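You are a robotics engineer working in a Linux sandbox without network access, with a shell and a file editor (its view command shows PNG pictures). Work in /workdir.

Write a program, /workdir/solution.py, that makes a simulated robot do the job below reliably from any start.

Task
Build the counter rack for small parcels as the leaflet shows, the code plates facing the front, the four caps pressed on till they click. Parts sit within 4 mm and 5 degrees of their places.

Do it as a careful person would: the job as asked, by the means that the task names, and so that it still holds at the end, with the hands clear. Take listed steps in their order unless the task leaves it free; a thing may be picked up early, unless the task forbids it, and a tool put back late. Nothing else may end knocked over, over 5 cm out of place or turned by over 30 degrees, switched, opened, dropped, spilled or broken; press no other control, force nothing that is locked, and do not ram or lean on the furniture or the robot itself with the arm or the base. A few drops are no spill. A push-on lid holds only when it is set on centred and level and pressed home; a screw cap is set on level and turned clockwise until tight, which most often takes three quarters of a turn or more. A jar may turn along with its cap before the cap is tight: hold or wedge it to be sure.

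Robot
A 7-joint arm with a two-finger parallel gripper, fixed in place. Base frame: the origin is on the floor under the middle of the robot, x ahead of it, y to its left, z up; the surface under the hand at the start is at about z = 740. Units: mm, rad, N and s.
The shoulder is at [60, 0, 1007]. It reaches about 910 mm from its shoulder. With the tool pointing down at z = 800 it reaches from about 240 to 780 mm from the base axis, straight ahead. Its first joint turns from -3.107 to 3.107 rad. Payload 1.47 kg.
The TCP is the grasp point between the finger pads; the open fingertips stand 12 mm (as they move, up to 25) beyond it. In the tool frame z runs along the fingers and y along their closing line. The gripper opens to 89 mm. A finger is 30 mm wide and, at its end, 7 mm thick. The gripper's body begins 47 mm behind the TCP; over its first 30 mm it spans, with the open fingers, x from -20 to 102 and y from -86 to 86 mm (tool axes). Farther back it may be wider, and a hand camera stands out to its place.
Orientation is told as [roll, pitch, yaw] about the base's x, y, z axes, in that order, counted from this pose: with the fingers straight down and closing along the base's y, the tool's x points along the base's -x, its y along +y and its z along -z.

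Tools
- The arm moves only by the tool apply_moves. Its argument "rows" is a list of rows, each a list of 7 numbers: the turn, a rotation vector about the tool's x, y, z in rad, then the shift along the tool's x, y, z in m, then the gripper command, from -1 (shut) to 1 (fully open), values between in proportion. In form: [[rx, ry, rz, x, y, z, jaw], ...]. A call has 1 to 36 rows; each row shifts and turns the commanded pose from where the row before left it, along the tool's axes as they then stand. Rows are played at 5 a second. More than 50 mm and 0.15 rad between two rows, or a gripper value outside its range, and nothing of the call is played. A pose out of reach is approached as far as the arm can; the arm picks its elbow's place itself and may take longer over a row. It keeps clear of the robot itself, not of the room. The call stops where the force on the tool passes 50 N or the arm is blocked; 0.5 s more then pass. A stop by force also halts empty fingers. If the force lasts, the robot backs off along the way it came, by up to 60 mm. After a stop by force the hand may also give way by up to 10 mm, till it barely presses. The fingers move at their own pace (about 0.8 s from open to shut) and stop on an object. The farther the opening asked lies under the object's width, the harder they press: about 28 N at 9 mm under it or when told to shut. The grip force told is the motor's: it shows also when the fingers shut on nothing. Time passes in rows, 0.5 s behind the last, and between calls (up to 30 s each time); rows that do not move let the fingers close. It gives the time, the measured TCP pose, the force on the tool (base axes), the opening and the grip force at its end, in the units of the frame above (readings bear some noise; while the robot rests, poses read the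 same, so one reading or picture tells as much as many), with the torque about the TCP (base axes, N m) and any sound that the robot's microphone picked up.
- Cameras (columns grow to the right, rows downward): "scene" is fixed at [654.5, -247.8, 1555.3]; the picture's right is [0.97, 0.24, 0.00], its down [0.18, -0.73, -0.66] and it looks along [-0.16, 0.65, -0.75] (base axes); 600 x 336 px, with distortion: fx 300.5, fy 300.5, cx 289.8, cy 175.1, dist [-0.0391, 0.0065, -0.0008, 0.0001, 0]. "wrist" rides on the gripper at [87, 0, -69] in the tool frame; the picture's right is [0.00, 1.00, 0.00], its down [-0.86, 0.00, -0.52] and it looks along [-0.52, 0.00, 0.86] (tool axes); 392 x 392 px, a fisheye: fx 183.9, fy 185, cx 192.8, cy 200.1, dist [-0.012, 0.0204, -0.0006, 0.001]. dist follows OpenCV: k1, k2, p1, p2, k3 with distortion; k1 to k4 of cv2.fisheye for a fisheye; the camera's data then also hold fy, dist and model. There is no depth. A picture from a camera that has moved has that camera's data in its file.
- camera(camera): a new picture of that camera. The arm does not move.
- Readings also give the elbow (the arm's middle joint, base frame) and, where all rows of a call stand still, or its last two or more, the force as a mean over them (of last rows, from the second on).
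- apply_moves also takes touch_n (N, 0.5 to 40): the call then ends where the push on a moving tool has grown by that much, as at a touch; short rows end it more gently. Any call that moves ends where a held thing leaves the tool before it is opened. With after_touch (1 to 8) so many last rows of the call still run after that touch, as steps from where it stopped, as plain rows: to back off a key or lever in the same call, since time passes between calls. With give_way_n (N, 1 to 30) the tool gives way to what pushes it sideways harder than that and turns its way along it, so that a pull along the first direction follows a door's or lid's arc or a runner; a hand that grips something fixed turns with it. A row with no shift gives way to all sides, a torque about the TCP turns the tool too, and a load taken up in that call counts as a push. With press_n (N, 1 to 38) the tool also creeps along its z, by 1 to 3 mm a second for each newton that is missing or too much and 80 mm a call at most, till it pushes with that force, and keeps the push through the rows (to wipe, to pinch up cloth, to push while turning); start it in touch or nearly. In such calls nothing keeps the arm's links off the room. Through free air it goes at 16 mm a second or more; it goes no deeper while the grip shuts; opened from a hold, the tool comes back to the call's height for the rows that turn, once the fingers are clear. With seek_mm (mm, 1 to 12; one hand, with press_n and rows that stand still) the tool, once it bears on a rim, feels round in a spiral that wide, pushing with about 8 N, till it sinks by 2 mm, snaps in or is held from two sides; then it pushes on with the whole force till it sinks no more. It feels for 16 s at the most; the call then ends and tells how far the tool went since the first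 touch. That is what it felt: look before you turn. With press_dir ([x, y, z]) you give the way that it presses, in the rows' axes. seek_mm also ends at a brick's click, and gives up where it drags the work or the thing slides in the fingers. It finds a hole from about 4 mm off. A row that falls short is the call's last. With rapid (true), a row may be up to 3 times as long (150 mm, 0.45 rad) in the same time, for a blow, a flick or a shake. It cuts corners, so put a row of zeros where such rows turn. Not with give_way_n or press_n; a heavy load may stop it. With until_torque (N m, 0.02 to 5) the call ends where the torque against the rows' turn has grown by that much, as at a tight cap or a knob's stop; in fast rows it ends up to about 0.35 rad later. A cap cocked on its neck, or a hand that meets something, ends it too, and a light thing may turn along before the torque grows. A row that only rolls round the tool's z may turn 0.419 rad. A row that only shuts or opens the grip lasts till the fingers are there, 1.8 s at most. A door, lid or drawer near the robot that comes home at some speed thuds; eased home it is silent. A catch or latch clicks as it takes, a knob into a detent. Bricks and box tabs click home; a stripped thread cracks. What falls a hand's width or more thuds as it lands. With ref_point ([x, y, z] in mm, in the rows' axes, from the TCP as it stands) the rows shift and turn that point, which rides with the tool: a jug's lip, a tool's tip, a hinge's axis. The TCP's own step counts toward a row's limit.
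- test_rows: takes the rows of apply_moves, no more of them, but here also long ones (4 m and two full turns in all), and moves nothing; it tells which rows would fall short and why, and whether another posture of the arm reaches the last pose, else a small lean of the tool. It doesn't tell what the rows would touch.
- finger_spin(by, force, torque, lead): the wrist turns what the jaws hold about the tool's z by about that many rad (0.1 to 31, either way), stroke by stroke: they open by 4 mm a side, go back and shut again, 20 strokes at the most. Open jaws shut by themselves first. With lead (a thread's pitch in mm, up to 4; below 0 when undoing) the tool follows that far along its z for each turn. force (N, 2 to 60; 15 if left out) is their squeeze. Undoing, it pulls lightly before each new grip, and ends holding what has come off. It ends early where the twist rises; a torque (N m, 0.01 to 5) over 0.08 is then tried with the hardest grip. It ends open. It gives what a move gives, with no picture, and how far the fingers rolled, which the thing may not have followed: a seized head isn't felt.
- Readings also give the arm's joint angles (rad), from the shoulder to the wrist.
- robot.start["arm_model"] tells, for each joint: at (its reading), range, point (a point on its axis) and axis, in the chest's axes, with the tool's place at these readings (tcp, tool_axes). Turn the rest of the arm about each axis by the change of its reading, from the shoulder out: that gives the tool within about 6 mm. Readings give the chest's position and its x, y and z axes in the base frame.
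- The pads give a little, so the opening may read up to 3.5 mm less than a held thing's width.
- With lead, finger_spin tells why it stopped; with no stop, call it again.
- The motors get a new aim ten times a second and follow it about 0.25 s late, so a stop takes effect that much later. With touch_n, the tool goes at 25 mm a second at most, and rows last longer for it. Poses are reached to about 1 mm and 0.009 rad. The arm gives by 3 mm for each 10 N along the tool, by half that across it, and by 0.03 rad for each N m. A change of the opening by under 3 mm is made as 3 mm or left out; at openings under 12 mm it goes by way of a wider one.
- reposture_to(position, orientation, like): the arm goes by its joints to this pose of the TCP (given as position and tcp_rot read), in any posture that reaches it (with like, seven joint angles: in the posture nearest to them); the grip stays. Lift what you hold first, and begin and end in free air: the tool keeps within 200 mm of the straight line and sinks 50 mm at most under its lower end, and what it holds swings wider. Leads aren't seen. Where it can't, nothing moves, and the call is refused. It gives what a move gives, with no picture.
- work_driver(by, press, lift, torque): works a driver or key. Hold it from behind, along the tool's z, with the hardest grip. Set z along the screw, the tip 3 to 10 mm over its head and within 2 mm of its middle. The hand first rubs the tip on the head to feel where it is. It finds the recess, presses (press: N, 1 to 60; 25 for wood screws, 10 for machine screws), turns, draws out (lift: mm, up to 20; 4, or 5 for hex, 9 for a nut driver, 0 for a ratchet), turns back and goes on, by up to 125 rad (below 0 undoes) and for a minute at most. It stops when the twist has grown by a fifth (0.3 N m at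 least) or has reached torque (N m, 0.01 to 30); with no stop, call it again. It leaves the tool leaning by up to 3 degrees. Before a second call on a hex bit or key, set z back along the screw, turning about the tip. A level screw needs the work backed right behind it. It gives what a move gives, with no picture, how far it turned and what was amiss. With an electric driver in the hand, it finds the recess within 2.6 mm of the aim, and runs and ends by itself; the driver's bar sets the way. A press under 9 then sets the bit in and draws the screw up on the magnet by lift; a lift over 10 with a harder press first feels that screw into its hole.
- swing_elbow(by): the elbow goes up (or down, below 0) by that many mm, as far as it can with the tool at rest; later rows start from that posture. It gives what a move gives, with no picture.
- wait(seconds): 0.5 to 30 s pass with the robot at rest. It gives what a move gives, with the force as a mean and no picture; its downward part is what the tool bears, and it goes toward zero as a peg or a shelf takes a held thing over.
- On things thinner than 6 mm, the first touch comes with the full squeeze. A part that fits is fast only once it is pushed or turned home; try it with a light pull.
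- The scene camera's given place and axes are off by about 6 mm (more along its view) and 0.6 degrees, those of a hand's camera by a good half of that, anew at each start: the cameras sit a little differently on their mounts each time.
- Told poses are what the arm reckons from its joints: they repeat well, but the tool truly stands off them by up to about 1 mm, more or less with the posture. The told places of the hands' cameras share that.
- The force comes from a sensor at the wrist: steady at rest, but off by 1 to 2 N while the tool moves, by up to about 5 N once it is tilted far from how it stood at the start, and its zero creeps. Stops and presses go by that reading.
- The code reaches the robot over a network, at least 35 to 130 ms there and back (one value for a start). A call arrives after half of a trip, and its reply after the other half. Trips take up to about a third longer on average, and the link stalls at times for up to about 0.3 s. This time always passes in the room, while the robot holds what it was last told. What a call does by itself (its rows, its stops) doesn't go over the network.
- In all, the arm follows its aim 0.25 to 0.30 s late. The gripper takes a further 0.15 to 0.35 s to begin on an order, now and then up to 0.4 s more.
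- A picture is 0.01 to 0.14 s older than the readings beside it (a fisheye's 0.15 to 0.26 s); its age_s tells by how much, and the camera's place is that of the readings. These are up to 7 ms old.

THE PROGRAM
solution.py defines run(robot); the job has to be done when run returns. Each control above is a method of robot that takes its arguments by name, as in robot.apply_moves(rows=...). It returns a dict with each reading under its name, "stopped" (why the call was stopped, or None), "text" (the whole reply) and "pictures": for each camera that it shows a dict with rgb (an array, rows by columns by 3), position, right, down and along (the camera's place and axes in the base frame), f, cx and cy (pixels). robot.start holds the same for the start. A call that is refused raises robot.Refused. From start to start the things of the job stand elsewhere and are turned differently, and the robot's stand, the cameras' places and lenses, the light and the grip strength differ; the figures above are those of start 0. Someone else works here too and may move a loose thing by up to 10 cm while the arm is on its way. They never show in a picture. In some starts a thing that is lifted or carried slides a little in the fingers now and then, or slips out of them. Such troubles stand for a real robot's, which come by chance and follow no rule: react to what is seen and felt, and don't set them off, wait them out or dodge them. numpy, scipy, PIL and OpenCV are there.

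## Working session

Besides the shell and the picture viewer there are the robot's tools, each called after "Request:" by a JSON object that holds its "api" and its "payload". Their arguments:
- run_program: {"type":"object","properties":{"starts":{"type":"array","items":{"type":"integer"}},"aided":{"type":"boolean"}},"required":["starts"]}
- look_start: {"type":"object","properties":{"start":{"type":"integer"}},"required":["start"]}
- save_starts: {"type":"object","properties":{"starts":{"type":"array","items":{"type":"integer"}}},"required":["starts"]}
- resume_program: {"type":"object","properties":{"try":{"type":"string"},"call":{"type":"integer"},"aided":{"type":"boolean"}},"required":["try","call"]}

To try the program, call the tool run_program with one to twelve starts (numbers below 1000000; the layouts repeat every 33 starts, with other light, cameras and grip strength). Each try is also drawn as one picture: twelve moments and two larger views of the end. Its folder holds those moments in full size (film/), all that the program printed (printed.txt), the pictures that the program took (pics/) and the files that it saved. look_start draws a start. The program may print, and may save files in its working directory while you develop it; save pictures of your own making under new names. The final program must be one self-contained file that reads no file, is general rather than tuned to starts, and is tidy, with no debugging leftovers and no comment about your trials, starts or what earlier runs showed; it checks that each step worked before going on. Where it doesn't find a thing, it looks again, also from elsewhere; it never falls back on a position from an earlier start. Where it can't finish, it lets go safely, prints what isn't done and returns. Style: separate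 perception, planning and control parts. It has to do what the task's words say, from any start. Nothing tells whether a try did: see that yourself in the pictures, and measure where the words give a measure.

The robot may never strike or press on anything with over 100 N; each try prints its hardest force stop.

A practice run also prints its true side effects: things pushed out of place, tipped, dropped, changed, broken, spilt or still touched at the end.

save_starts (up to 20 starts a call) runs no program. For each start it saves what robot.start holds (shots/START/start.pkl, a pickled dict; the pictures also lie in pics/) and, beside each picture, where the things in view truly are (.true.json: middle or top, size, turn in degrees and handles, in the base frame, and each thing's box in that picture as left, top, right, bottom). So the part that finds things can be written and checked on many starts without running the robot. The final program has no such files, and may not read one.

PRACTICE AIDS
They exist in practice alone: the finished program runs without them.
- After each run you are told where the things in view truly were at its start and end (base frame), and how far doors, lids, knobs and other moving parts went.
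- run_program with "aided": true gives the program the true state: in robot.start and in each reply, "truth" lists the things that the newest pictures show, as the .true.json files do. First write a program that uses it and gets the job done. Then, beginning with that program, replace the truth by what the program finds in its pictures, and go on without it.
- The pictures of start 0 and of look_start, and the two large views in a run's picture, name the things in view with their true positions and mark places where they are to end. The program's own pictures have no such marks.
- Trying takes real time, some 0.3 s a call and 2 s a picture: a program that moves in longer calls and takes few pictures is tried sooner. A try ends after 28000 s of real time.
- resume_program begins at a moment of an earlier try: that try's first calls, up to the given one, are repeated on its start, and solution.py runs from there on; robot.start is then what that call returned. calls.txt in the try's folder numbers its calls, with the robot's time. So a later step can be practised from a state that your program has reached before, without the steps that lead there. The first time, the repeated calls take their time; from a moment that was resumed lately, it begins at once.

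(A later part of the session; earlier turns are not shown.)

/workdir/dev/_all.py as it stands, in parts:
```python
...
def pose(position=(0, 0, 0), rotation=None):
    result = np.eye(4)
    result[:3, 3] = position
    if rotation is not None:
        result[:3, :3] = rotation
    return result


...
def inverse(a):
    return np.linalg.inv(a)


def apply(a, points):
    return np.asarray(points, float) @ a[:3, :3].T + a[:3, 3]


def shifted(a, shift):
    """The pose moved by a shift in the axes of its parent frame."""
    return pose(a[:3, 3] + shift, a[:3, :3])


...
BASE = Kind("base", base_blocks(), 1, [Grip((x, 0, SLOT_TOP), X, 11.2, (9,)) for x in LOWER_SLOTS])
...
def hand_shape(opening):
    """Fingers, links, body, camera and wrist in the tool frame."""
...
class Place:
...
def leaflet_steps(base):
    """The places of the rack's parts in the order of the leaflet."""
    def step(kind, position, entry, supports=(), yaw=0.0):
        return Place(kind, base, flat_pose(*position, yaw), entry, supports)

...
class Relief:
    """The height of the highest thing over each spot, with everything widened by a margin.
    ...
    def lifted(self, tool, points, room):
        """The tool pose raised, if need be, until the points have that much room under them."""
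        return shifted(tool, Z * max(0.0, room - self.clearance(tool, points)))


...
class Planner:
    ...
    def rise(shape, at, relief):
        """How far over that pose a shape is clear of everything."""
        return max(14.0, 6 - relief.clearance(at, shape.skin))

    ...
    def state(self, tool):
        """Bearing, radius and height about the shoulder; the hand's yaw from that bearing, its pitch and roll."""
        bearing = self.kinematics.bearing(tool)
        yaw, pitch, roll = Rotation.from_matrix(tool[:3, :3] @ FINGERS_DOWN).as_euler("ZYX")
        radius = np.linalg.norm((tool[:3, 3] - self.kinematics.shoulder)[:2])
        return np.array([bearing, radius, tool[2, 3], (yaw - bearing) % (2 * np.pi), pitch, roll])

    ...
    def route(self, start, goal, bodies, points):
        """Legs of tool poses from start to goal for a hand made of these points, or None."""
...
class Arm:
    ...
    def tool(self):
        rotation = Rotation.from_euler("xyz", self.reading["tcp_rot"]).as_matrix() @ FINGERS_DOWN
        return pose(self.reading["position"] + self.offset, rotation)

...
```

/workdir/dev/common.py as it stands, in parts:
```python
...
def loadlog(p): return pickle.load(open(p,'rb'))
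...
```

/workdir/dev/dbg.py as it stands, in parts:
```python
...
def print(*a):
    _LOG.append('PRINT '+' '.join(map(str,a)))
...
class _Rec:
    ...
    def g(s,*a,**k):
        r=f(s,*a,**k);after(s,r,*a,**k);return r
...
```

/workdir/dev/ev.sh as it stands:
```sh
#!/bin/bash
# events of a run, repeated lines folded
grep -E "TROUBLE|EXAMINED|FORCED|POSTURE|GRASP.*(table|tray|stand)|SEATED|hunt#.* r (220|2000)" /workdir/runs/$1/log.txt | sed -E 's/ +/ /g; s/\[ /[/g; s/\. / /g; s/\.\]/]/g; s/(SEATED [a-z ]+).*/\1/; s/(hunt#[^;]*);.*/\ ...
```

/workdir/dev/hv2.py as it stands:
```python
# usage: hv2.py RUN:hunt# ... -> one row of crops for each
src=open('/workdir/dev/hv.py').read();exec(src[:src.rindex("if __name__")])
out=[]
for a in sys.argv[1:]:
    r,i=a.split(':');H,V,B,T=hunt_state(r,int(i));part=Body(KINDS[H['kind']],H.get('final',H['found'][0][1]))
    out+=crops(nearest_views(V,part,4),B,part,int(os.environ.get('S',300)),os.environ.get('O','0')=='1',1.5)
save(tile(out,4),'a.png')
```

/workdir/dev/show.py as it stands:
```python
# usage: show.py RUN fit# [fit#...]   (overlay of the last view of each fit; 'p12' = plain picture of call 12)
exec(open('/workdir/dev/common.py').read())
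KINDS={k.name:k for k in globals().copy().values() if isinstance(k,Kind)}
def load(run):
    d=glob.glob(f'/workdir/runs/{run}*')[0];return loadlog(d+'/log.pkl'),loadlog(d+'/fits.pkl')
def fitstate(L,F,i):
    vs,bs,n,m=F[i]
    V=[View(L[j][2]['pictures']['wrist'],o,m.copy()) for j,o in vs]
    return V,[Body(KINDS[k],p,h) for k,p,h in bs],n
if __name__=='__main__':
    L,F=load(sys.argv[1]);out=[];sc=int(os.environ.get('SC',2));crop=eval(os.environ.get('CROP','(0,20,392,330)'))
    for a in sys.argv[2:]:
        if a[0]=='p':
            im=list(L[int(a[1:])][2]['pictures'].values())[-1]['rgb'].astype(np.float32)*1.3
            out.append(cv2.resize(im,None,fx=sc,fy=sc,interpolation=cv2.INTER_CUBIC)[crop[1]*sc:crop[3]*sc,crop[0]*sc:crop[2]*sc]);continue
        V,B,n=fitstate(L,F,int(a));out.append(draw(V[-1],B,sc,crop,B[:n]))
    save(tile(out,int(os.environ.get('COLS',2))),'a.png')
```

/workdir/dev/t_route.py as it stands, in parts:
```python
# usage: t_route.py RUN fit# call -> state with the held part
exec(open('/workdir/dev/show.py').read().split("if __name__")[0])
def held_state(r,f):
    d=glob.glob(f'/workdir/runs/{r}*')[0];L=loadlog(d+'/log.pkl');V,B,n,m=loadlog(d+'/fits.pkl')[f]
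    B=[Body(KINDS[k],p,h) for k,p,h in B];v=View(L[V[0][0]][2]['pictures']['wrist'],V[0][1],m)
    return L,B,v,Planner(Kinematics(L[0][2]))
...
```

Request:
{"api": "run_program", "payload": {"starts": [27,32,1,3,4,6,7,8,9,10]}}

```text
start 27: the program ran to its end; ended at 1501 s after 622 calls; force stops 0; side effects: none; picture: runs/035_start27/film.png
truly, at the start (base frame, mm): rack base middle [522.0, 340.0, 762.0], turned -43.0 degrees; rack post middle [378.0, 609.0, 833.0], turned -45.0 degrees; rack post middle [415.0, 572.0, 833.0], turned -45.0 degrees; rack post middle [339.0, 569.0, 833.0], turned -45.0 degrees; rack post middle [375.0, 532.0, 833.0], turned -45.0 degrees; front beam middle [312.0, 263.0, 753.0], turned -34.0 degrees; rear beam middle [450.0, 237.0, 753.0], turned 133.0 degrees; shelf panel middle [243.0, 676.0, 749.0], turned 17.0 degrees; wire back middle [557.0, 515.0, 766.0], turned 141.0 degrees; shelf divider middle [663.0, 242.0, 768.0], turned -45.0 degrees; shelf divider middle [692.0, 214.0, 768.0], turned -45.0 degrees; shelf divider middle [720.0, 185.0, 768.0], turned -45.0 degrees; shelf divider middle [748.0, 157.0, 768.0], turned -45.0 degrees; shelf divider middle [776.0, 129.0, 768.0], turned -45.0 degrees; code plate middle [602.0, 141.0, 763.0], turned -45.0 degrees; code plate middle [675.0, 67.0, 763.0], turned -45.0 degrees
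truly, at the end (base frame, mm): rack base middle [522.0, 340.0, 762.0], turned -43.0 degrees; rack post middle [655.0, 300.0, 843.0], turned -43.0 degrees; rack post middle [571.0, 209.0, 843.0], turned -43.0 degrees; rack post middle [474.0, 471.0, 843.0], turned -43.0 degrees; rack post middle [389.0, 381.0, 843.0], turned -43.0 degrees; front beam middle [478.0, 294.0, 853.0], turned -43.0 degrees; rear beam middle [564.0, 385.0, 853.0], turned 137.0 degrees; shelf panel middle [523.0, 340.0, 865.0], turned -43.0 degrees; wire back middle [564.0, 385.0, 892.0], turned 137.0 degrees; shelf divider middle [495.0, 367.0, 887.0], turned -43.0 degrees; shelf divider middle [550.0, 314.0, 887.0], turned 137.0 degrees; code plate middle [472.0, 287.0, 774.0], turned -43.0 degrees; code plate middle [472.0, 286.0, 861.0], turned -43.0 degrees; post cap middle [389.0, 381.0, 928.0], turned -44.0 degrees; post cap middle [571.0, 209.0, 928.0], turned -43.0 degrees; post cap middle [473.0, 471.0, 928.0], turned -43.0 degrees
seated 19 calls 623 cpu 474 troubles ['post slipped out of the fingers*1', 'front beam slipped out of the fing*1', 'shelf panel slipped out of the fin*1', 'slid purple code plate 3*1', 'purple code plate slid in the fing*1', 'divider slipped out of the fingers*1', 'posture*2', 'divider is not where it was seen*1', 'wire back slipped out of the finge*1']

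start 32: the program ran to its end; ended at 2934 s after 1113 calls; force stops 0; side effects: none; picture: runs/035_start32/film.png
truly, at the start (base frame, mm): rack base middle [554.0, 367.0, 762.0], turned -40.0 degrees; rack post middle [414.0, 573.0, 833.0], turned -45.0 degrees; rack post middle [450.0, 537.0, 833.0], turned -45.0 degrees; rack post middle [374.0, 534.0, 833.0], turned -45.0 degrees; rack post middle [411.0, 497.0, 833.0], turned -45.0 degrees; front beam middle [359.0, 215.0, 753.0], turned -53.0 degrees; rear beam middle [455.0, 253.0, 753.0], turned 146.0 degrees; shelf panel middle [249.0, 454.0, 764.0], turned 45.0 degrees; wire back middle [171.0, 556.0, 766.0], turned 59.0 degrees; shelf divider middle [699.0, 206.0, 768.0], turned -45.0 degrees; shelf divider middle [727.0, 178.0, 768.0], turned -45.0 degrees; shelf divider middle [755.0, 150.0, 768.0], turned -45.0 degrees; shelf divider middle [783.0, 122.0, 768.0], turned -45.0 degrees; shelf divider middle [812.0, 93.0, 768.0], turned -45.0 degrees; code plate middle [637.0, 105.0, 763.0], turned -45.0 degrees; code plate middle [711.0, 32.0, 763.0], turned -45.0 degrees
truly, at the end (base frame, mm): rack base middle [546.0, 358.0, 762.0], turned -40.0 degrees; rack post middle [681.0, 325.0, 843.0], turned -40.0 degrees; rack post middle [602.0, 230.0, 843.0], turned -40.0 degrees; rack post middle [489.0, 485.0, 843.0], turned -40.0 degrees; rack post middle [410.0, 390.0, 843.0], turned -40.0 degrees; front beam middle [505.0, 308.0, 853.0], turned -40.0 degrees; rear beam middle [585.0, 405.0, 853.0], turned 140.0 degrees; shelf panel middle [546.0, 358.0, 865.0], turned -40.0 degrees; wire back middle [585.0, 405.0, 892.0], turned -40.0 degrees; shelf divider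 middle [518.0, 383.0, 887.0], turned -40.0 degrees; shelf divider middle [576.0, 334.0, 887.0], turned -40.0 degrees; code plate middle [497.0, 300.0, 774.0], turned -40.0 degrees; code plate middle [498.0, 299.0, 861.0], turned -40.0 degrees; post cap middle [410.0, 390.0, 928.0], turned -39.0 degrees; post cap middle [489.0, 485.0, 928.0], turned -39.0 degrees; post cap middle [602.0, 230.0, 928.0], turned -40.0 degrees
seated 19 calls 1114 cpu 966 troubles ['posture*4', 'divider slipped out of the fingers*6', 'divider had to be slid*3', 'divider does not sit where it was *1', 'divider did not come between the f*1', 'post slipped out of the fingers*1', 'st was not found*1', 'shelf panel slipped out of the fin*1', 'divider is not where it was seen*2', 'slid cap -4*1', 'cap slipped out of the fingers*1', 'cap is not where it was seen*2']

start 1: the program ran to its end; ended at 2219 s after 930 calls; force stops 0; side effects: none; picture: runs/035_start1/film.png
truly, at the start (base frame, mm): rack base middle [529.0, 441.0, 762.0], turned -55.0 degrees; rack post middle [378.0, 680.0, 833.0], turned -45.0 degrees; rack post middle [415.0, 643.0, 833.0], turned -45.0 degrees; rack post middle [339.0, 640.0, 833.0], turned -45.0 degrees; rack post middle [375.0, 603.0, 833.0], turned -45.0 degrees; front beam middle [362.0, 284.0, 753.0], turned 142.0 degrees; rear beam middle [363.0, 391.0, 753.0], turned 128.0 degrees; shelf panel middle [214.0, 560.0, 764.0], turned 45.0 degrees; wire back middle [143.0, 658.0, 766.0], turned 51.0 degrees; shelf divider middle [663.0, 313.0, 768.0], turned -45.0 degrees; shelf divider middle [692.0, 284.0, 768.0], turned -45.0 degrees; shelf divider middle [720.0, 256.0, 768.0], turned -45.0 degrees; shelf divider middle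 [748.0, 228.0, 768.0], turned -45.0 degrees; shelf divider middle [776.0, 199.0, 768.0], turned -45.0 degrees; code plate middle [602.0, 211.0, 763.0], turned -45.0 degrees; code plate middle [675.0, 138.0, 763.0], turned -45.0 degrees
truly, at the end (base frame, mm): rack base middle [504.0, 419.0, 762.0], turned -55.0 degrees; rack post middle [626.0, 353.0, 843.0], turned -55.0 degrees; rack post middle [525.0, 281.0, 843.0], turned -55.0 degrees; rack post middle [483.0, 557.0, 843.0], turned -55.0 degrees; rack post middle [381.0, 486.0, 843.0], turned -55.0 degrees; front beam middle [451.0, 383.0, 853.0], turned -55.0 degrees; rear beam middle [555.0, 454.0, 853.0], turned 125.0 degrees; shelf panel middle [504.0, 419.0, 865.0], turned -55.0 degrees; wire back middle [555.0, 455.0, 892.0], turned 125.0 degrees; shelf divider middle [504.0, 420.0, 779.0], turned -55.0 degrees; shelf divider middle [535.0, 373.0, 779.0], turned -55.0 degrees; shelf divider middle [482.0, 450.0, 887.0], turned -55.0 degrees; shelf divider middle [526.0, 388.0, 887.0], turned -55.0 degrees; code plate middle [443.0, 377.0, 774.0], turned -55.0 degrees; code plate middle [443.0, 377.0, 861.0], turned -55.0 degrees; post cap middle [381.0, 486.0, 928.0], turned 35.0 degrees
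seated 18 calls 931 cpu 700 troubles ['post slipped out of the fingers*2', 'front beam slipped out of the fing*1', 'divider slipped out of the fingers*2', 'cap slipped out of the fingers*2', 'cap had to be slid*3', 'cap does not go into its place*4', 'cap was put by*2']

start 3: the program ran to its end; ended at 1771 s after 604 calls; force stops 0; side effects: rack shelf on the floor; picture: runs/035_start3/film.png
truly, at the start (base frame, mm): rack base middle [539.0, 288.0, 762.0], turned -46.0 degrees; rack post middle [378.0, 538.0, 833.0], turned -45.0 degrees; rack post middle [415.0, 501.0, 833.0], turned -45.0 degrees; rack post middle [339.0, 499.0, 833.0], turned -45.0 degrees; rack post middle [375.0, 462.0, 833.0], turned -45.0 degrees; front beam middle [373.0, 123.0, 753.0], turned -45.0 degrees; rear beam middle [381.0, 191.0, 753.0], turned 139.0 degrees; shelf panel middle [160.0, 382.0, 761.0], turned -33.0 degrees; wire back middle [270.0, 634.0, 766.0], turned -171.0 degrees; shelf divider middle [663.0, 171.0, 768.0], turned -45.0 degrees; shelf divider middle [692.0, 143.0, 768.0], turned -45.0 degrees; shelf divider middle [720.0, 115.0, 768.0], turned -45.0 degrees; shelf divider middle [748.0, 86.0, 768.0], turned -45.0 degrees; shelf divider middle [776.0, 58.0, 768.0], turned -45.0 degrees; code plate middle [602.0, 70.0, 763.0], turned -45.0 degrees; code plate middle [675.0, -4.0, 763.0], turned -45.0 degrees
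truly, at the end (base frame, mm): rack base middle [539.0, 288.0, 762.0], turned -46.0 degrees; rack post middle [684.0, 311.0, 775.0], turned -18.0 degrees; rack post middle [497.0, 420.0, 843.0], turned -46.0 degrees; rack post middle [586.0, 116.0, 763.0], turned -38.0 degrees; rack post middle [367.0, 242.0, 756.0], turned -36.0 degrees; front beam middle [451.0, 146.0, 756.0], turned -36.0 degrees; rear beam middle [571.0, 365.0, 785.0], turned 160.0 degrees; wire back middle [270.0, 634.0, 766.0], turned -171.0 degrees; shelf divider middle [500.0, 327.0, 779.0], turned -46.0 degrees; shelf divider middle [539.0, 288.0, 779.0], turned -46.0 degrees; shelf divider middle [578.0, 247.0, 779.0], turned -46.0 degrees; shelf divider middle [748.0, 86.0, 768.0], turned -45.0 degrees; shelf divider middle [776.0, 58.0, 768.0], turned -45.0 degrees; code plate middle [486.0, 236.0, 774.0], turned -46.0 degrees; code plate middle [675.0, -4.0, 763.0], turned -45.0 degrees; post cap middle [563.0, 46.0, 747.0], turned -39.0 degrees
seated 10 calls 605 cpu 782 troubles ['slid divider 15*1', 'divider slipped out of the fingers*3', 'post slipped out of the fingers*1', 'shelf panel is not where it was se*1', 'shelf panel slipped out of the fin*2', 'elf panel was not found*1', 'shelf panel was caught*2', 'shelf panel does not sit where it *2', 'slid shelf panel 8*1', 'base is not where it was seen*2']

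start 4: the program ran to its end; ended at 1428 s after 597 calls; force stops 0; side effects: none; picture: runs/035_start4/film.png
truly, at the start (base frame, mm): rack base middle [438.0, 385.0, 762.0], turned -43.0 degrees; rack post middle [308.0, 609.0, 833.0], turned -45.0 degrees; rack post middle [344.0, 572.0, 833.0], turned -45.0 degrees; rack post middle [268.0, 569.0, 833.0], turned -45.0 degrees; rack post middle [305.0, 532.0, 833.0], turned -45.0 degrees; front beam middle [235.0, 259.0, 753.0], turned -54.0 degrees; rear beam middle [329.0, 297.0, 753.0], turned -55.0 degrees; shelf panel middle [143.0, 489.0, 764.0], turned 45.0 degrees; wire back middle [83.0, 615.0, 766.0], turned 60.0 degrees; shelf divider middle [593.0, 242.0, 768.0], turned -45.0 degrees; shelf divider middle [621.0, 214.0, 768.0], turned -45.0 degrees; shelf divider middle [649.0, 185.0, 768.0], turned -45.0 degrees; shelf divider middle [677.0, 157.0, 768.0], turned -45.0 degrees; shelf divider middle [706.0, 129.0, 768.0], turned -45.0 degrees; code plate middle [531.0, 141.0, 763.0], turned -45.0 degrees; code plate middle [605.0, 67.0, 763.0], turned -45.0 degrees
truly, at the end (base frame, mm): rack base middle [438.0, 385.0, 762.0], turned -43.0 degrees; rack post middle [571.0, 345.0, 843.0], turned -43.0 degrees; rack post middle [389.0, 516.0, 843.0], turned -43.0 degrees; rack post middle [486.0, 254.0, 843.0], turned -43.0 degrees; rack post middle [304.0, 425.0, 843.0], turned -43.0 degrees; front beam middle [394.0, 338.0, 853.0], turned -43.0 degrees; rear beam middle [480.0, 430.0, 853.0], turned 137.0 degrees; shelf panel middle [439.0, 385.0, 865.0], turned -43.0 degrees; wire back middle [481.0, 430.0, 892.0], turned 137.0 degrees; shelf divider middle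 [478.0, 348.0, 779.0], turned -43.0 degrees; shelf divider middle [412.0, 411.0, 887.0], turned -43.0 degrees; shelf divider middle [467.0, 359.0, 887.0], turned -43.0 degrees; code plate middle [388.0, 331.0, 774.0], turned -43.0 degrees; code plate middle [388.0, 330.0, 861.0], turned -43.0 degrees; post cap middle [571.0, 345.0, 928.0], turned -43.0 degrees; post cap middle [304.0, 425.0, 928.0], turned -43.0 degrees
seated 19 calls 598 cpu 429 troubles ['divider slipped out of the fingers*1', 'post slipped out of the fingers*2', 'slid post 7*1', 'rear beam slipped out of the finge*1', 'slid shelf panel 10*1', 'purple code plate slipped out of t*1', 'slid wire back 6*1']

start 6: the program ran to its end; ended at 1508 s after 640 calls; force stops 0; side effects: none; picture: runs/035_start6/film.png
truly, at the start (base frame, mm): rack base middle [458.0, 442.0, 762.0], turned 125.0 degrees; rack post middle [308.0, 680.0, 833.0], turned -45.0 degrees; rack post middle [344.0, 643.0, 833.0], turned -45.0 degrees; rack post middle [268.0, 640.0, 833.0], turned -45.0 degrees; rack post middle [305.0, 603.0, 833.0], turned -45.0 degrees; front beam middle [257.0, 299.0, 753.0], turned -38.0 degrees; rear beam middle [284.0, 369.0, 753.0], turned 134.0 degrees; shelf panel middle [119.0, 559.0, 764.0], turned -136.0 degrees; wire back middle [79.0, 688.0, 766.0], turned 46.0 degrees; shelf divider middle [593.0, 313.0, 768.0], turned -45.0 degrees; shelf divider middle [621.0, 284.0, 768.0], turned -45.0 degrees; shelf divider middle [649.0, 256.0, 768.0], turned -45.0 degrees; shelf divider middle [677.0, 228.0, 768.0], turned -45.0 degrees; shelf divider middle [706.0, 199.0, 768.0], turned -45.0 degrees; code plate middle [531.0, 211.0, 763.0], turned -45.0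 degrees; code plate middle [605.0, 138.0, 763.0], turned -45.0 degrees
truly, at the end (base frame, mm): rack base middle [458.0, 442.0, 762.0], turned 125.0 degrees; rack post middle [335.0, 509.0, 843.0], turned 35.0 degrees; rack post middle [479.0, 304.0, 844.0], turned -55.0 degrees; rack post middle [436.0, 580.0, 843.0], turned -55.0 degrees; rack post middle [581.0, 376.0, 843.0], turned -55.0 degrees; front beam middle [510.0, 479.0, 853.0], turned 125.0 degrees; rear beam middle [407.0, 407.0, 853.0], turned -55.0 degrees; shelf panel middle [458.0, 443.0, 865.0], turned 126.0 degrees; wire back middle [407.0, 406.0, 892.0], turned 125.0 degrees; shelf divider middle [490.0, 396.0, 779.0], turned 125.0 degrees; shelf divider middle [480.0, 412.0, 887.0], turned -54.0 degrees; shelf divider middle [436.0, 474.0, 887.0], turned -54.0 degrees; code plate middle [518.0, 485.0, 861.0], turned 125.0 degrees; post cap middle [580.0, 376.0, 928.0], turned 126.0 degrees; post cap middle [479.0, 304.0, 929.0], turned -55.0 degrees; post cap middle [335.0, 509.0, 928.0], turned -54.0 degrees
seated 19 calls 641 cpu 431 troubles ['divider slipped out of the fingers*2', 'divider had to be slid*1', 'divider did not come between the f*1', 'slid post 29*1', 'post slipped out of the fingers*1', 'shelf panel slipped out of the fin*1', 'slid shelf panel 5*1', 'purple code plate slipped out of t*1']

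start 7: the program ran to its end; ended at 913 s after 563 calls; force stops 0; side effects: none; picture: runs/035_start7/film.png
truly, at the start (base frame, mm): rack base middle [405.0, 505.0, 762.0], turned -36.0 degrees; rack post middle [272.0, 715.0, 833.0], turned -45.0 degrees; rack post middle [309.0, 678.0, 833.0], turned -45.0 degrees; rack post middle [233.0, 675.0, 833.0], turned -45.0 degrees; rack post middle [269.0, 639.0, 833.0], turned -45.0 degrees; front beam middle [266.0, 336.0, 753.0], turned -38.0 degrees; rear beam middle [325.0, 376.0, 753.0], turned 137.0 degrees; shelf panel middle [107.0, 595.0, 764.0], turned 45.0 degrees; wire back middle [130.0, 800.0, 766.0], turned 41.0 degrees; shelf divider middle [557.0, 348.0, 768.0], turned -45.0 degrees; shelf divider middle [585.0, 320.0, 768.0], turned -45.0 degrees; shelf divider middle [614.0, 291.0, 768.0], turned -45.0 degrees; shelf divider middle [642.0, 263.0, 768.0], turned -45.0 degrees; shelf divider middle [670.0, 235.0, 768.0], turned -45.0 degrees; code plate middle [496.0, 247.0, 763.0], turned -45.0 degrees; code plate middle [569.0, 173.0, 763.0], turned -45.0 degrees
truly, at the end (base frame, mm): rack base middle [405.0, 505.0, 762.0], turned -36.0 degrees; rack post middle [272.0, 715.0, 833.0], turned -45.0 degrees; rack post middle [309.0, 678.0, 833.0], turned -45.0 degrees; rack post middle [233.0, 675.0, 833.0], turned -45.0 degrees; rack post middle [269.0, 639.0, 833.0], turned -45.0 degrees; front beam middle [266.0, 336.0, 753.0], turned -38.0 degrees; rear beam middle [325.0, 376.0, 753.0], turned 137.0 degrees; shelf panel middle [107.0, 595.0, 764.0], turned 45.0 degrees; wire back middle [51.0, 691.0, 766.0], turned 45.0 degrees; shelf divider middle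 [361.0, 539.0, 779.0], turned -37.0 degrees; shelf divider middle [563.0, 343.0, 795.0], turned 135.0 degrees; shelf divider middle [614.0, 291.0, 768.0], turned -45.0 degrees; shelf divider middle [642.0, 263.0, 768.0], turned -45.0 degrees; shelf divider middle [670.0, 235.0, 768.0], turned -45.0 degrees; code plate middle [362.0, 446.0, 774.0], turned -36.0 degrees; code plate middle [569.0, 173.0, 763.0], turned -45.0 degrees
seated 2 calls 564 cpu 237 troubles ['divider slipped out of the fingers*1', 'divider had to be slid*1', 'posture*3', 'divider is not where it was seen*1', 'arm was stopped: out of reach*20', 'arm cannot get a view*4']

start 8: the program ran to its end; ended at 1710 s after 718 calls; force stops 0; side effects: none; picture: runs/035_start8/film.png
truly, at the start (base frame, mm): rack base middle [549.0, 387.0, 762.0], turned -43.0 degrees; rack post middle [378.0, 609.0, 833.0], turned -45.0 degrees; rack post middle [415.0, 572.0, 833.0], turned -45.0 degrees; rack post middle [339.0, 569.0, 833.0], turned -45.0 degrees; rack post middle [375.0, 532.0, 833.0], turned -45.0 degrees; front beam middle [350.0, 221.0, 753.0], turned -35.0 degrees; rear beam middle [362.0, 338.0, 753.0], turned 142.0 degrees; shelf panel middle [214.0, 489.0, 764.0], turned 45.0 degrees; wire back middle [210.0, 641.0, 766.0], turned 34.0 degrees; shelf divider middle [663.0, 242.0, 768.0], turned -45.0 degrees; shelf divider middle [692.0, 214.0, 768.0], turned -45.0 degrees; shelf divider middle [720.0, 185.0, 768.0], turned -45.0 degrees; shelf divider middle [748.0, 157.0, 768.0], turned -45.0 degrees; shelf divider middle [776.0, 129.0, 768.0], turned -45.0 degrees; code plate middle [602.0, 141.0, 763.0], turned -45.0 degrees; code plate middle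 [675.0, 67.0, 763.0], turned -45.0 degrees
truly, at the end (base frame, mm): rack base middle [540.0, 376.0, 762.0], turned -43.0 degrees; rack post middle [674.0, 336.0, 843.0], turned -43.0 degrees; rack post middle [491.0, 506.0, 843.0], turned -43.0 degrees; rack post middle [589.0, 245.0, 843.0], turned -43.0 degrees; rack post middle [407.0, 415.0, 843.0], turned -43.0 degrees; front beam middle [496.0, 329.0, 853.0], turned -43.0 degrees; rear beam middle [582.0, 421.0, 853.0], turned 137.0 degrees; shelf panel middle [541.0, 376.0, 865.0], turned -43.0 degrees; wire back middle [583.0, 421.0, 892.0], turned -43.0 degrees; shelf divider middle [500.0, 414.0, 779.0], turned -43.0 degrees; shelf divider middle [540.0, 376.0, 779.0], turned -43.0 degrees; shelf divider middle [581.0, 337.0, 779.0], turned -43.0 degrees; shelf divider middle [513.0, 402.0, 887.0], turned -44.0 degrees; shelf divider middle [569.0, 350.0, 887.0], turned -44.0 degrees; code plate middle [490.0, 322.0, 774.0], turned -43.0 degrees; code plate middle [490.0, 321.0, 861.0], turned -43.0 degrees
seated 19 calls 719 cpu 559 troubles ['divider slipped out of the fingers*4', 'divider did not come between the f*2', 'post slipped out of the fingers*1', 'shelf panel slipped out of the fin*1', 'arm was stopped: out of reach*1', 'cap slipped out of the fingers*1', 'slid cap 11*1', 'cap slid in the fingers*1', 'posture*1', 'slid cap 9*1']

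start 9: the program ran to its end; ended at 1193 s after 401 calls; force stops 0; side effects: rack post1 on the floor; picture: runs/035_start9/film.png
truly, at the start (base frame, mm): rack base middle [501.0, 376.0, 762.0], turned -45.0 degrees; rack post middle [378.0, 609.0, 833.0], turned -45.0 degrees; rack post middle [415.0, 572.0, 833.0], turned -45.0 degrees; rack post middle [339.0, 569.0, 833.0], turned -45.0 degrees; rack post middle [375.0, 532.0, 833.0], turned -45.0 degrees; front beam middle [358.0, 199.0, 753.0], turned -62.0 degrees; rear beam middle [405.0, 280.0, 753.0], turned 135.0 degrees; shelf panel middle [214.0, 489.0, 764.0], turned 45.0 degrees; wire back middle [156.0, 605.0, 766.0], turned -131.0 degrees; shelf divider middle [663.0, 242.0, 768.0], turned -45.0 degrees; shelf divider middle [692.0, 214.0, 768.0], turned -45.0 degrees; shelf divider middle [720.0, 185.0, 768.0], turned -45.0 degrees; shelf divider middle [748.0, 157.0, 768.0], turned -45.0 degrees; shelf divider middle [776.0, 129.0, 768.0], turned -45.0 degrees; code plate middle [602.0, 141.0, 763.0], turned -45.0 degrees; code plate middle [675.0, 67.0, 763.0], turned -45.0 degrees
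truly, at the end (base frame, mm): rack base middle [501.0, 376.0, 762.0], turned -45.0 degrees; rack post middle [378.0, 609.0, 833.0], turned -45.0 degrees; rack post middle [456.0, 508.0, 843.0], turned -45.0 degrees; rack post middle [368.0, 420.0, 843.0], turned -45.0 degrees; front beam middle [359.0, 200.0, 753.0], turned -61.0 degrees; rear beam middle [405.0, 280.0, 753.0], turned 135.0 degrees; shelf panel middle [214.0, 489.0, 764.0], turned 45.0 degrees; wire back middle [156.0, 605.0, 766.0], turned -131.0 degrees; shelf divider middle [461.0, 415.0, 779.0], turned -45.0 degrees; shelf divider middle [501.0, 376.0, 779.0], turned -45.0 degrees; shelf divider middle [540.0, 336.0, 779.0], turned -45.0 degrees; shelf divider middle [748.0, 157.0, 768.0], turned -45.0 degrees; shelf divider middle [776.0, 129.0, 768.0], turned -45.0 degrees; code plate middle [448.0, 324.0, 774.0], turned -45.0 degrees; code plate middle [675.0, 67.0, 763.0], turned -45.0 degrees; post cap middle [494.0, 79.0, 747.0], turned -45.0 degrees
seated 6 calls 402 cpu 473 troubles ['post slipped out of the fingers*2', 'st was not found*9']

start 10: the program ran to its end; ended at 1135 s after 496 calls; force stops 0; side effects: none; picture: runs/035_start10/film.png
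truly, at the start (base frame, mm): rack base middle [410.0, 427.0, 762.0], turned -33.0 degrees; rack post middle [272.0, 644.0, 833.0], turned -45.0 degrees; rack post middle [309.0, 607.0, 833.0], turned -45.0 degrees; rack post middle [233.0, 605.0, 833.0], turned -45.0 degrees; rack post middle [269.0, 568.0, 833.0], turned -45.0 degrees; front beam middle [238.0, 284.0, 753.0], turned -38.0 degrees; rear beam middle [310.0, 320.0, 753.0], turned 139.0 degrees; shelf panel middle [107.0, 525.0, 764.0], turned 45.0 degrees; wire back middle [44.0, 649.0, 766.0], turned 32.0 degrees; shelf divider middle [557.0, 277.0, 768.0], turned -45.0 degrees; shelf divider middle [585.0, 249.0, 768.0], turned -45.0 degrees; shelf divider middle [614.0, 221.0, 768.0], turned -45.0 degrees; shelf divider middle [642.0, 192.0, 768.0], turned -45.0 degrees; shelf divider middle [670.0, 164.0, 768.0], turned -45.0 degrees; code plate middle [496.0, 176.0, 763.0], turned -45.0 degrees; code plate middle [569.0, 103.0, 763.0], turned -45.0 degrees
truly, at the end (base frame, mm): rack base middle [410.0, 427.0, 762.0], turned -33.0 degrees; rack post middle [548.0, 410.0, 843.0], turned -33.0 degrees; rack post middle [480.0, 307.0, 843.0], turned -33.0 degrees; rack post middle [339.0, 548.0, 843.0], turned -33.0 degrees; rack post middle [271.0, 444.0, 843.0], turned -33.0 degrees; front beam middle [374.0, 374.0, 853.0], turned -33.0 degrees; rear beam middle [443.0, 479.0, 853.0], turned 147.0 degrees; shelf panel middle [410.0, 427.0, 865.0], turned -33.0 degrees; wire back middle [444.0, 479.0, 892.0], turned -33.0 degrees; shelf divider middle [363.0, 458.0, 779.0], turned -33.0 degrees; shelf divider middle [409.0, 428.0, 779.0], turned -33.0 degrees; shelf divider middle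 [456.0, 397.0, 779.0], turned -34.0 degrees; shelf divider middle [378.0, 449.0, 887.0], turned -33.0 degrees; shelf divider middle [442.0, 407.0, 887.0], turned -34.0 degrees; code plate middle [369.0, 365.0, 774.0], turned -33.0 degrees; code plate middle [370.0, 365.0, 861.0], turned -33.0 degrees
seated 19 calls 497 cpu 350 troubles ['divider is not where it was seen*1', 'divider slipped out of the fingers*1', 'shelf panel slipped out of the fin*1', 'cap slipped out of the fingers*1']
```

```bash
cd /workdir; X="hunt" W=130 dev/ev.sh 035_start7 100 240 | head -22; echo; X="hunt|POSTURE" W=140 dev/ev.sh 035_start3 330 620 | head -40; echo;  X="hunt|POSTURE" W=130 dev/ev.sh 035_start9 90 200 | head -12
```

```text
105 EXAMINED 1.44 [390 518 765] up[0.8 -0.5 0.3]
110 TROUBLE the divider had to be slid
129 EXAMINED 1.42 [420 573 764] up[0.8 -0.6 0.1]
131 GRASP divider at [-1.6 0 23 ] out [-1 0 0] w 46 tilt 20 slant 11 depth 1.9 open 68 -> table[674 166 742] up[-1 0 0]
150 GRASP divider at [-1.6 -14 23 ] out [-1 0 0] w 46 tilt 50 slant 50 depth 1.9 open 68 -> tray[573 365 795] up[-0 1 -0]
170 POSTURE
172 TROUBLE the divider is not where it was seen
175 POSTURE
193 EXAMINED 1.29 [562 344 795] up[-0.7 -0.7 -0 ]
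206 TROUBLE the arm was stopped: out of reach
225 TROUBLE the arm was stopped: out of reach

336 EXAMINED 1.47 [219 354 760] up[0.1 0.1 1 ]
345 FORCED DROP shelf panel [545.7 282.4 986.5]
347 TROUBLE the shelf panel slipped out of the fingers
366 EXAMINED 0.48 [541 293 832] up[-0 0.4 0.9]
375 TROUBLE a shelf panel was not found
394 EXAMINED 0.51 [537 295 840] up[-0.1 0.3 0.9]
415 TROUBLE the shelf panel was caught
434 EXAMINED 0.53 [546 317 812] up[0 -0 1]
462 TROUBLE the shelf panel does not sit where it was put
481 EXAMINED 0.69 [544 285 812] up[-0 0 1]
501 TROUBLE the shelf panel was caught
520 EXAMINED 0.66 [544 285 812] up[-0 -0 1]
546 TROUBLE the shelf panel does not sit where it was put
565 EXAMINED 0.82 [536 284 812] up[-0 -0 1]
574 TROUBLE the base is not where it was seen
587 TROUBLE the base is not where it was seen
601 TROUBLE the shelf panel slipped out of the fingers

90 SEATED divider 
107 SEATED post 
116 FORCED DROP post [363.3 557.9 966.3]
118 TROUBLE the post slipped out of the fingers
137 EXAMINED 0.66 [338 570 833] up[0 0 1]
163 SEATED post 
172 FORCED DROP post [394.7 190.4 1083.7]
174 TROUBLE the post slipped out of the fingers
```

```bash
cd /workdir; python - <<'E'
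exec(open('/workdir/dev/common.py').read())
L=loadlog('runs/035_start7/log.pkl')
for i in list(range(166,176))+list(range(194,209)):
    n,k,r=L[i]
    if 'position' in r and n!='camera':print(i,n,len(k.get('rows',[])),np.round(r['position']),np.round(r['tcp_rot'],2).tolist(),np.round(r['joint angles'],1),(r['stopped'] or '')[:30],[l[:150] for l in r['text'].split('\n') if 'reach' in l][:1])
L=loadlog('runs/035_start9/log.pkl')
for i in list(range(168,174)):
    n,k,r=L[i]
    if 'position' in r and n!='camera':print(i,n,len(k.get('rows',[])),np.round(r['position']),np.round(r['tcp_rot'],2).tolist())
E
S=250 O=1 python dev/hv2.py 035_start3:$(grep -A0 "hunt#" runs/035_start3/log.txt | awk '$1=="[394"' | sed -E 's/.*hunt#([0-9]+).*/\1/')
```

```text
166 apply_moves 4 [594. 312. 846.] [-0.01, -0.7, 2.36] [ 0.4  0.9 -0.1  1.1  0.7  1.5  0.9]  []
168 apply_moves 19 [492. 277. 860.] [0.02, -1.05, 0.79] [0.5 0.1 0.  2.5 2.6 0.5 0.3]  []
169 apply_moves 28 [ 449.  248. 1090.] [-0.0, -0.0, -2.57] [ 0.5 -0.1  0.1  1.7  0.   1.5 -0. ]  []
170 reposture_to 0 [ 449.  248. 1090.] [-0.0, -0.0, -2.57] [ 0.5 -0.1  0.1  1.7  0.   1.5 -0. ]  []
171 apply_moves 28 [492. 277. 860.] [0.0, -1.05, 0.8] [0.4 0.1 0.1 2.5 2.6 0.5 0.3]  []
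173 apply_moves 2 [491. 277. 860.] [0.0, -1.05, 0.8] [0.4 0.1 0.1 2.5 2.6 0.5 0.3]  []
174 apply_moves 28 [ 448.  248. 1090.] [0.0, 0.0, -2.57] [ 0.4 -0.1  0.2  1.8  0.   1.4 -0. ]  []
175 reposture_to 0 [ 448.  248. 1090.] [0.0, 0.0, -2.57] [ 0.4 -0.1  0.2  1.8  0.   1.4 -0. ]  []
194 swing_elbow 0 [564. 344. 892.] [0.0, 0.0, -0.24] [ 0.2  0.6  0.5  1.5 -0.3  1.1 -2.1]  ['out of reach, approached as far as the arm can: row 1']
195 apply_moves 19 [502. 266. 869.] [0.32, -1.03, 0.51] [ 0.9  0.6 -0.7  2.5 -0.8 -1.2 -2.5]  []
197 apply_moves 36 [ 478.  244. 1011.] [0.3, -0.91, -1.53] [ 1.3  1.3 -1.6  0.9 -2.8 -1.6  1.6]  ['out of reach, approached as far as the arm can: row 22 (row 22: joint 6 at its end (1 is at the shoulder); short by 2.0 mm and 0.087 rad)']
198 apply_moves 18 [ 478.  244. 1012.] [0.29, -0.9, -1.55] [ 1.2  1.2 -1.3  0.8 -2.9 -1.7  1.8]  ['out of reach, approached as far as the arm can: row 1 (row 1: joint 6 at its end (1 is at the shoulder); short by 2.0 mm and 0.052 rad)']
199 apply_moves 16 [ 477.  244. 1012.] [0.29, -0.9, -1.55] [ 1.2  1.2 -1.2  0.8 -3.  -1.7  1.8]  ['out of reach, approached as far as the arm can: row 1 (row 1: joint 5, 6 at its end (1 is at the shoulder); short by 3.0 mm and 0.07 rad)']
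200 apply_moves 17 [ 477.  243. 1012.] [0.3, -0.88, -1.56] [ 1.2  1.2 -1.2  0.8 -3.  -1.7  1.8]  ['out of reach, approached as far as the arm can: row 1 (row 1: joint 5, 6 at its end (1 is at the shoulder); short by 3.0 mm and 0.07 rad)']
201 apply_moves 15 [ 476.  243. 1013.] [0.29, -0.88, -1.56] [ 1.2  1.2 -1.2  0.8 -3.  -1.7  1.8]  ['out of reach, approached as far as the arm can: row 1 (row 1: joint 5, 6 at its end (1 is at the shoulder); short by 3.0 mm and 0.07 rad)']
202 apply_moves 15 [ 476.  243. 1013.] [0.3, -0.88, -1.56] [ 1.2  1.1 -1.2  0.9 -3.  -1.6  1.8]  ['out of reach, approached as far as the arm can: row 1 (row 1: joint 5, 6 at its end (1 is at the shoulder); short by 3.0 mm and 0.07 rad)']
203 apply_moves 15 [ 475.  243. 1014.] [0.29, -0.88, -1.57] [ 1.2  1.2 -1.2  0.8 -3.  -1.7  1.8]  ['out of reach, approached as far as the arm can: row 1 (row 1: joint 5, 6 at its end (1 is at the shoulder); short by 3.0 mm and 0.07 rad)']
204 apply_moves 14 [ 475.  243. 1014.] [0.29, -0.88, -1.57] [ 1.2  1.2 -1.2  0.8 -3.  -1.7  1.8]  ['out of reach, approached as far as the arm can: row 1 (row 1: joint 5, 6 at its end (1 is at the shoulder); short by 3.0 mm and 0.07 rad)']
205 apply_moves 14 [ 474.  242. 1015.] [0.3, -0.87, -1.57] [ 1.2  1.1 -1.2  0.9 -3.  -1.6  1.8]  ['out of reach, approached as far as the arm can: row 1 (row 1: joint 5, 6 at its end (1 is at the shoulder); short by 3.0 mm and 0.07 rad)']
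206 apply_moves 34 [ 474.  242. 1015.] [0.3, -0.87, -1.57] [ 1.2  1.1 -1.2  0.9 -3.  -1.6  1.8]  ['out of reach, approached as far as the arm can: row 1 (row 1: joint 5, 6 at its end (1 is at the shoulder); short by 4.0 mm and 0.14 rad)']
207 apply_moves 2 [ 474.  242. 1015.] [0.3, -0.87, -1.57] [ 1.2  1.1 -1.2  0.9 -3.  -1.6  1.8]  []
208 apply_moves 14 [ 474.  243. 1014.] [0.3, -0.87, -1.57] [ 1.2  1.1 -1.2  0.9 -3.  -1.7  1.8]  ['out of reach, approached as far as the arm can: row 1 (row 1: joint 5, 6 at its end (1 is at the shoulder); short by 3.0 mm and 0.07 rad)']
168 apply_moves 5 [415. 572. 900.] [-0.0, 0.18, -2.36]
169 apply_moves 4 [415. 572. 932.] [-0.0, 0.18, -2.36]
171 apply_moves 31 [ 395.  190. 1084.] [0.0, 0.17, -2.36]
172 apply_moves 7 [ 395.  190. 1084.] [0.0, 0.17, -2.36]
173 apply_moves 5 [ 395.  190. 1084.] [0.0, 0.17, -2.36]
```

View /workdir/dev/a.png

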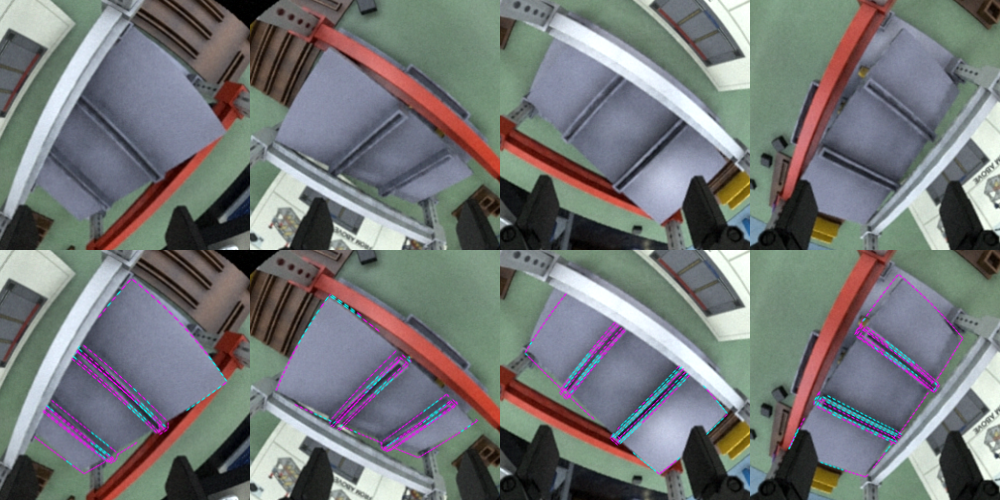

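```bash
cd /workdir; grep -E "^\[ ?(170|171) " runs/035_start9/log.txt | cut -c1-120; cat > dev/t_c.py <<'E'
src=open('/workdir/dev/t_route.py').read();exec(src[:src.rindex("if __name__")])
f=int([l for l in open('runs/035_start9/log.txt') if l.startswith('[170') and 'held' in l][0].split('#')[1].split()[0])
L,B,v,P=held_state('035_start9',f);part=B[0];held=apply(part.pose,part.shape.skin)
base=[b for b in B if b.kind is BASE][0];step=[s for s in leaflet_steps(base) if s.kind is part.kind][2]
for y in part.kind.symmetries:
  for sag in (25,0):
    pts=np.r_[hand_shape(16).skin,held,held-sag*v.tool[2,:3]]
    seat=base.pose@step.seat@y;g=shifted(seat@inverse(part.pose),Z*P.rise(part.shape,seat,Relief(B,8)))
    aside=g[:3,1]*-np.sign(g[:2,1]@g[:2,3])*30;e=Relief(B,12).lifted(shifted(g,aside),pts,12)
    r=P.route(v.tool,e,B,pts);print(sag,P.state(v.tool).round(2).tolist(),r and [P.state(l[-1]).round(2)[:4].tolist() for l in r])
E
python dev/t_c.py
```

```text
[170   394]   fit#45 held post slid -0.7 tell 0.57 (-0.2 -0.1 -0.7 | -0.0 0.1 -0.0)
[170   394] TOOK post w 16.0 F [-0.3  0.6 -1. ] q [0.2 0.3]
25 [1.02, 673.03, 932.1, 2.91, 0.18, -0.0] [[1.02, 673.03, 1035.0, 2.91], [0.52, 353.46, 1000.0, 0.27], [0.52, 533.46, 974.57, 0.27]]
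0 [1.02, 673.03, 932.1, 2.91, 0.18, -0.0] [[1.02, 673.03, 1105.0, 2.91], [0.52, 533.46, 1105.0, 0.27], [0.52, 533.46, 949.57, 0.27]]
25 [1.02, 673.03, 932.1, 2.91, 0.18, -0.0] [[1.02, 673.03, 1070.0, 2.91], [0.45, 334.32, 1035.0, 1.91], [0.45, 514.32, 974.56, 1.91]]
0 [1.02, 673.03, 932.1, 2.91, 0.18, -0.0] [[1.02, 673.03, 1105.0, 2.91], [0.45, 514.32, 1105.0, 1.91], [0.45, 514.32, 949.56, 1.91]]
25 [1.02, 673.03, 932.1, 2.91, 0.18, -0.0] [[1.02, 673.03, 965.0, 2.91], [0.52, 354.46, 1105.0, 3.41], [0.52, 534.46, 974.57, 3.41]]
0 [1.02, 673.03, 932.1, 2.91, 0.18, -0.0] [[1.02, 673.03, 1105.0, 2.91], [0.52, 534.46, 1105.0, 3.41], [0.52, 534.46, 949.57, 3.41]]
25 [1.02, 673.03, 932.1, 2.91, 0.18, -0.0] [[1.02, 673.03, 1035.0, 2.91], [0.45, 334.16, 1000.0, 5.05], [0.45, 514.16, 974.57, 5.05]]
0 [1.02, 673.03, 932.1, 2.91, 0.18, -0.0] [[1.02, 673.03, 1105.0, 2.91], [0.45, 514.16, 1105.0, 5.05], [0.45, 514.16, 949.56, 5.05]]
```

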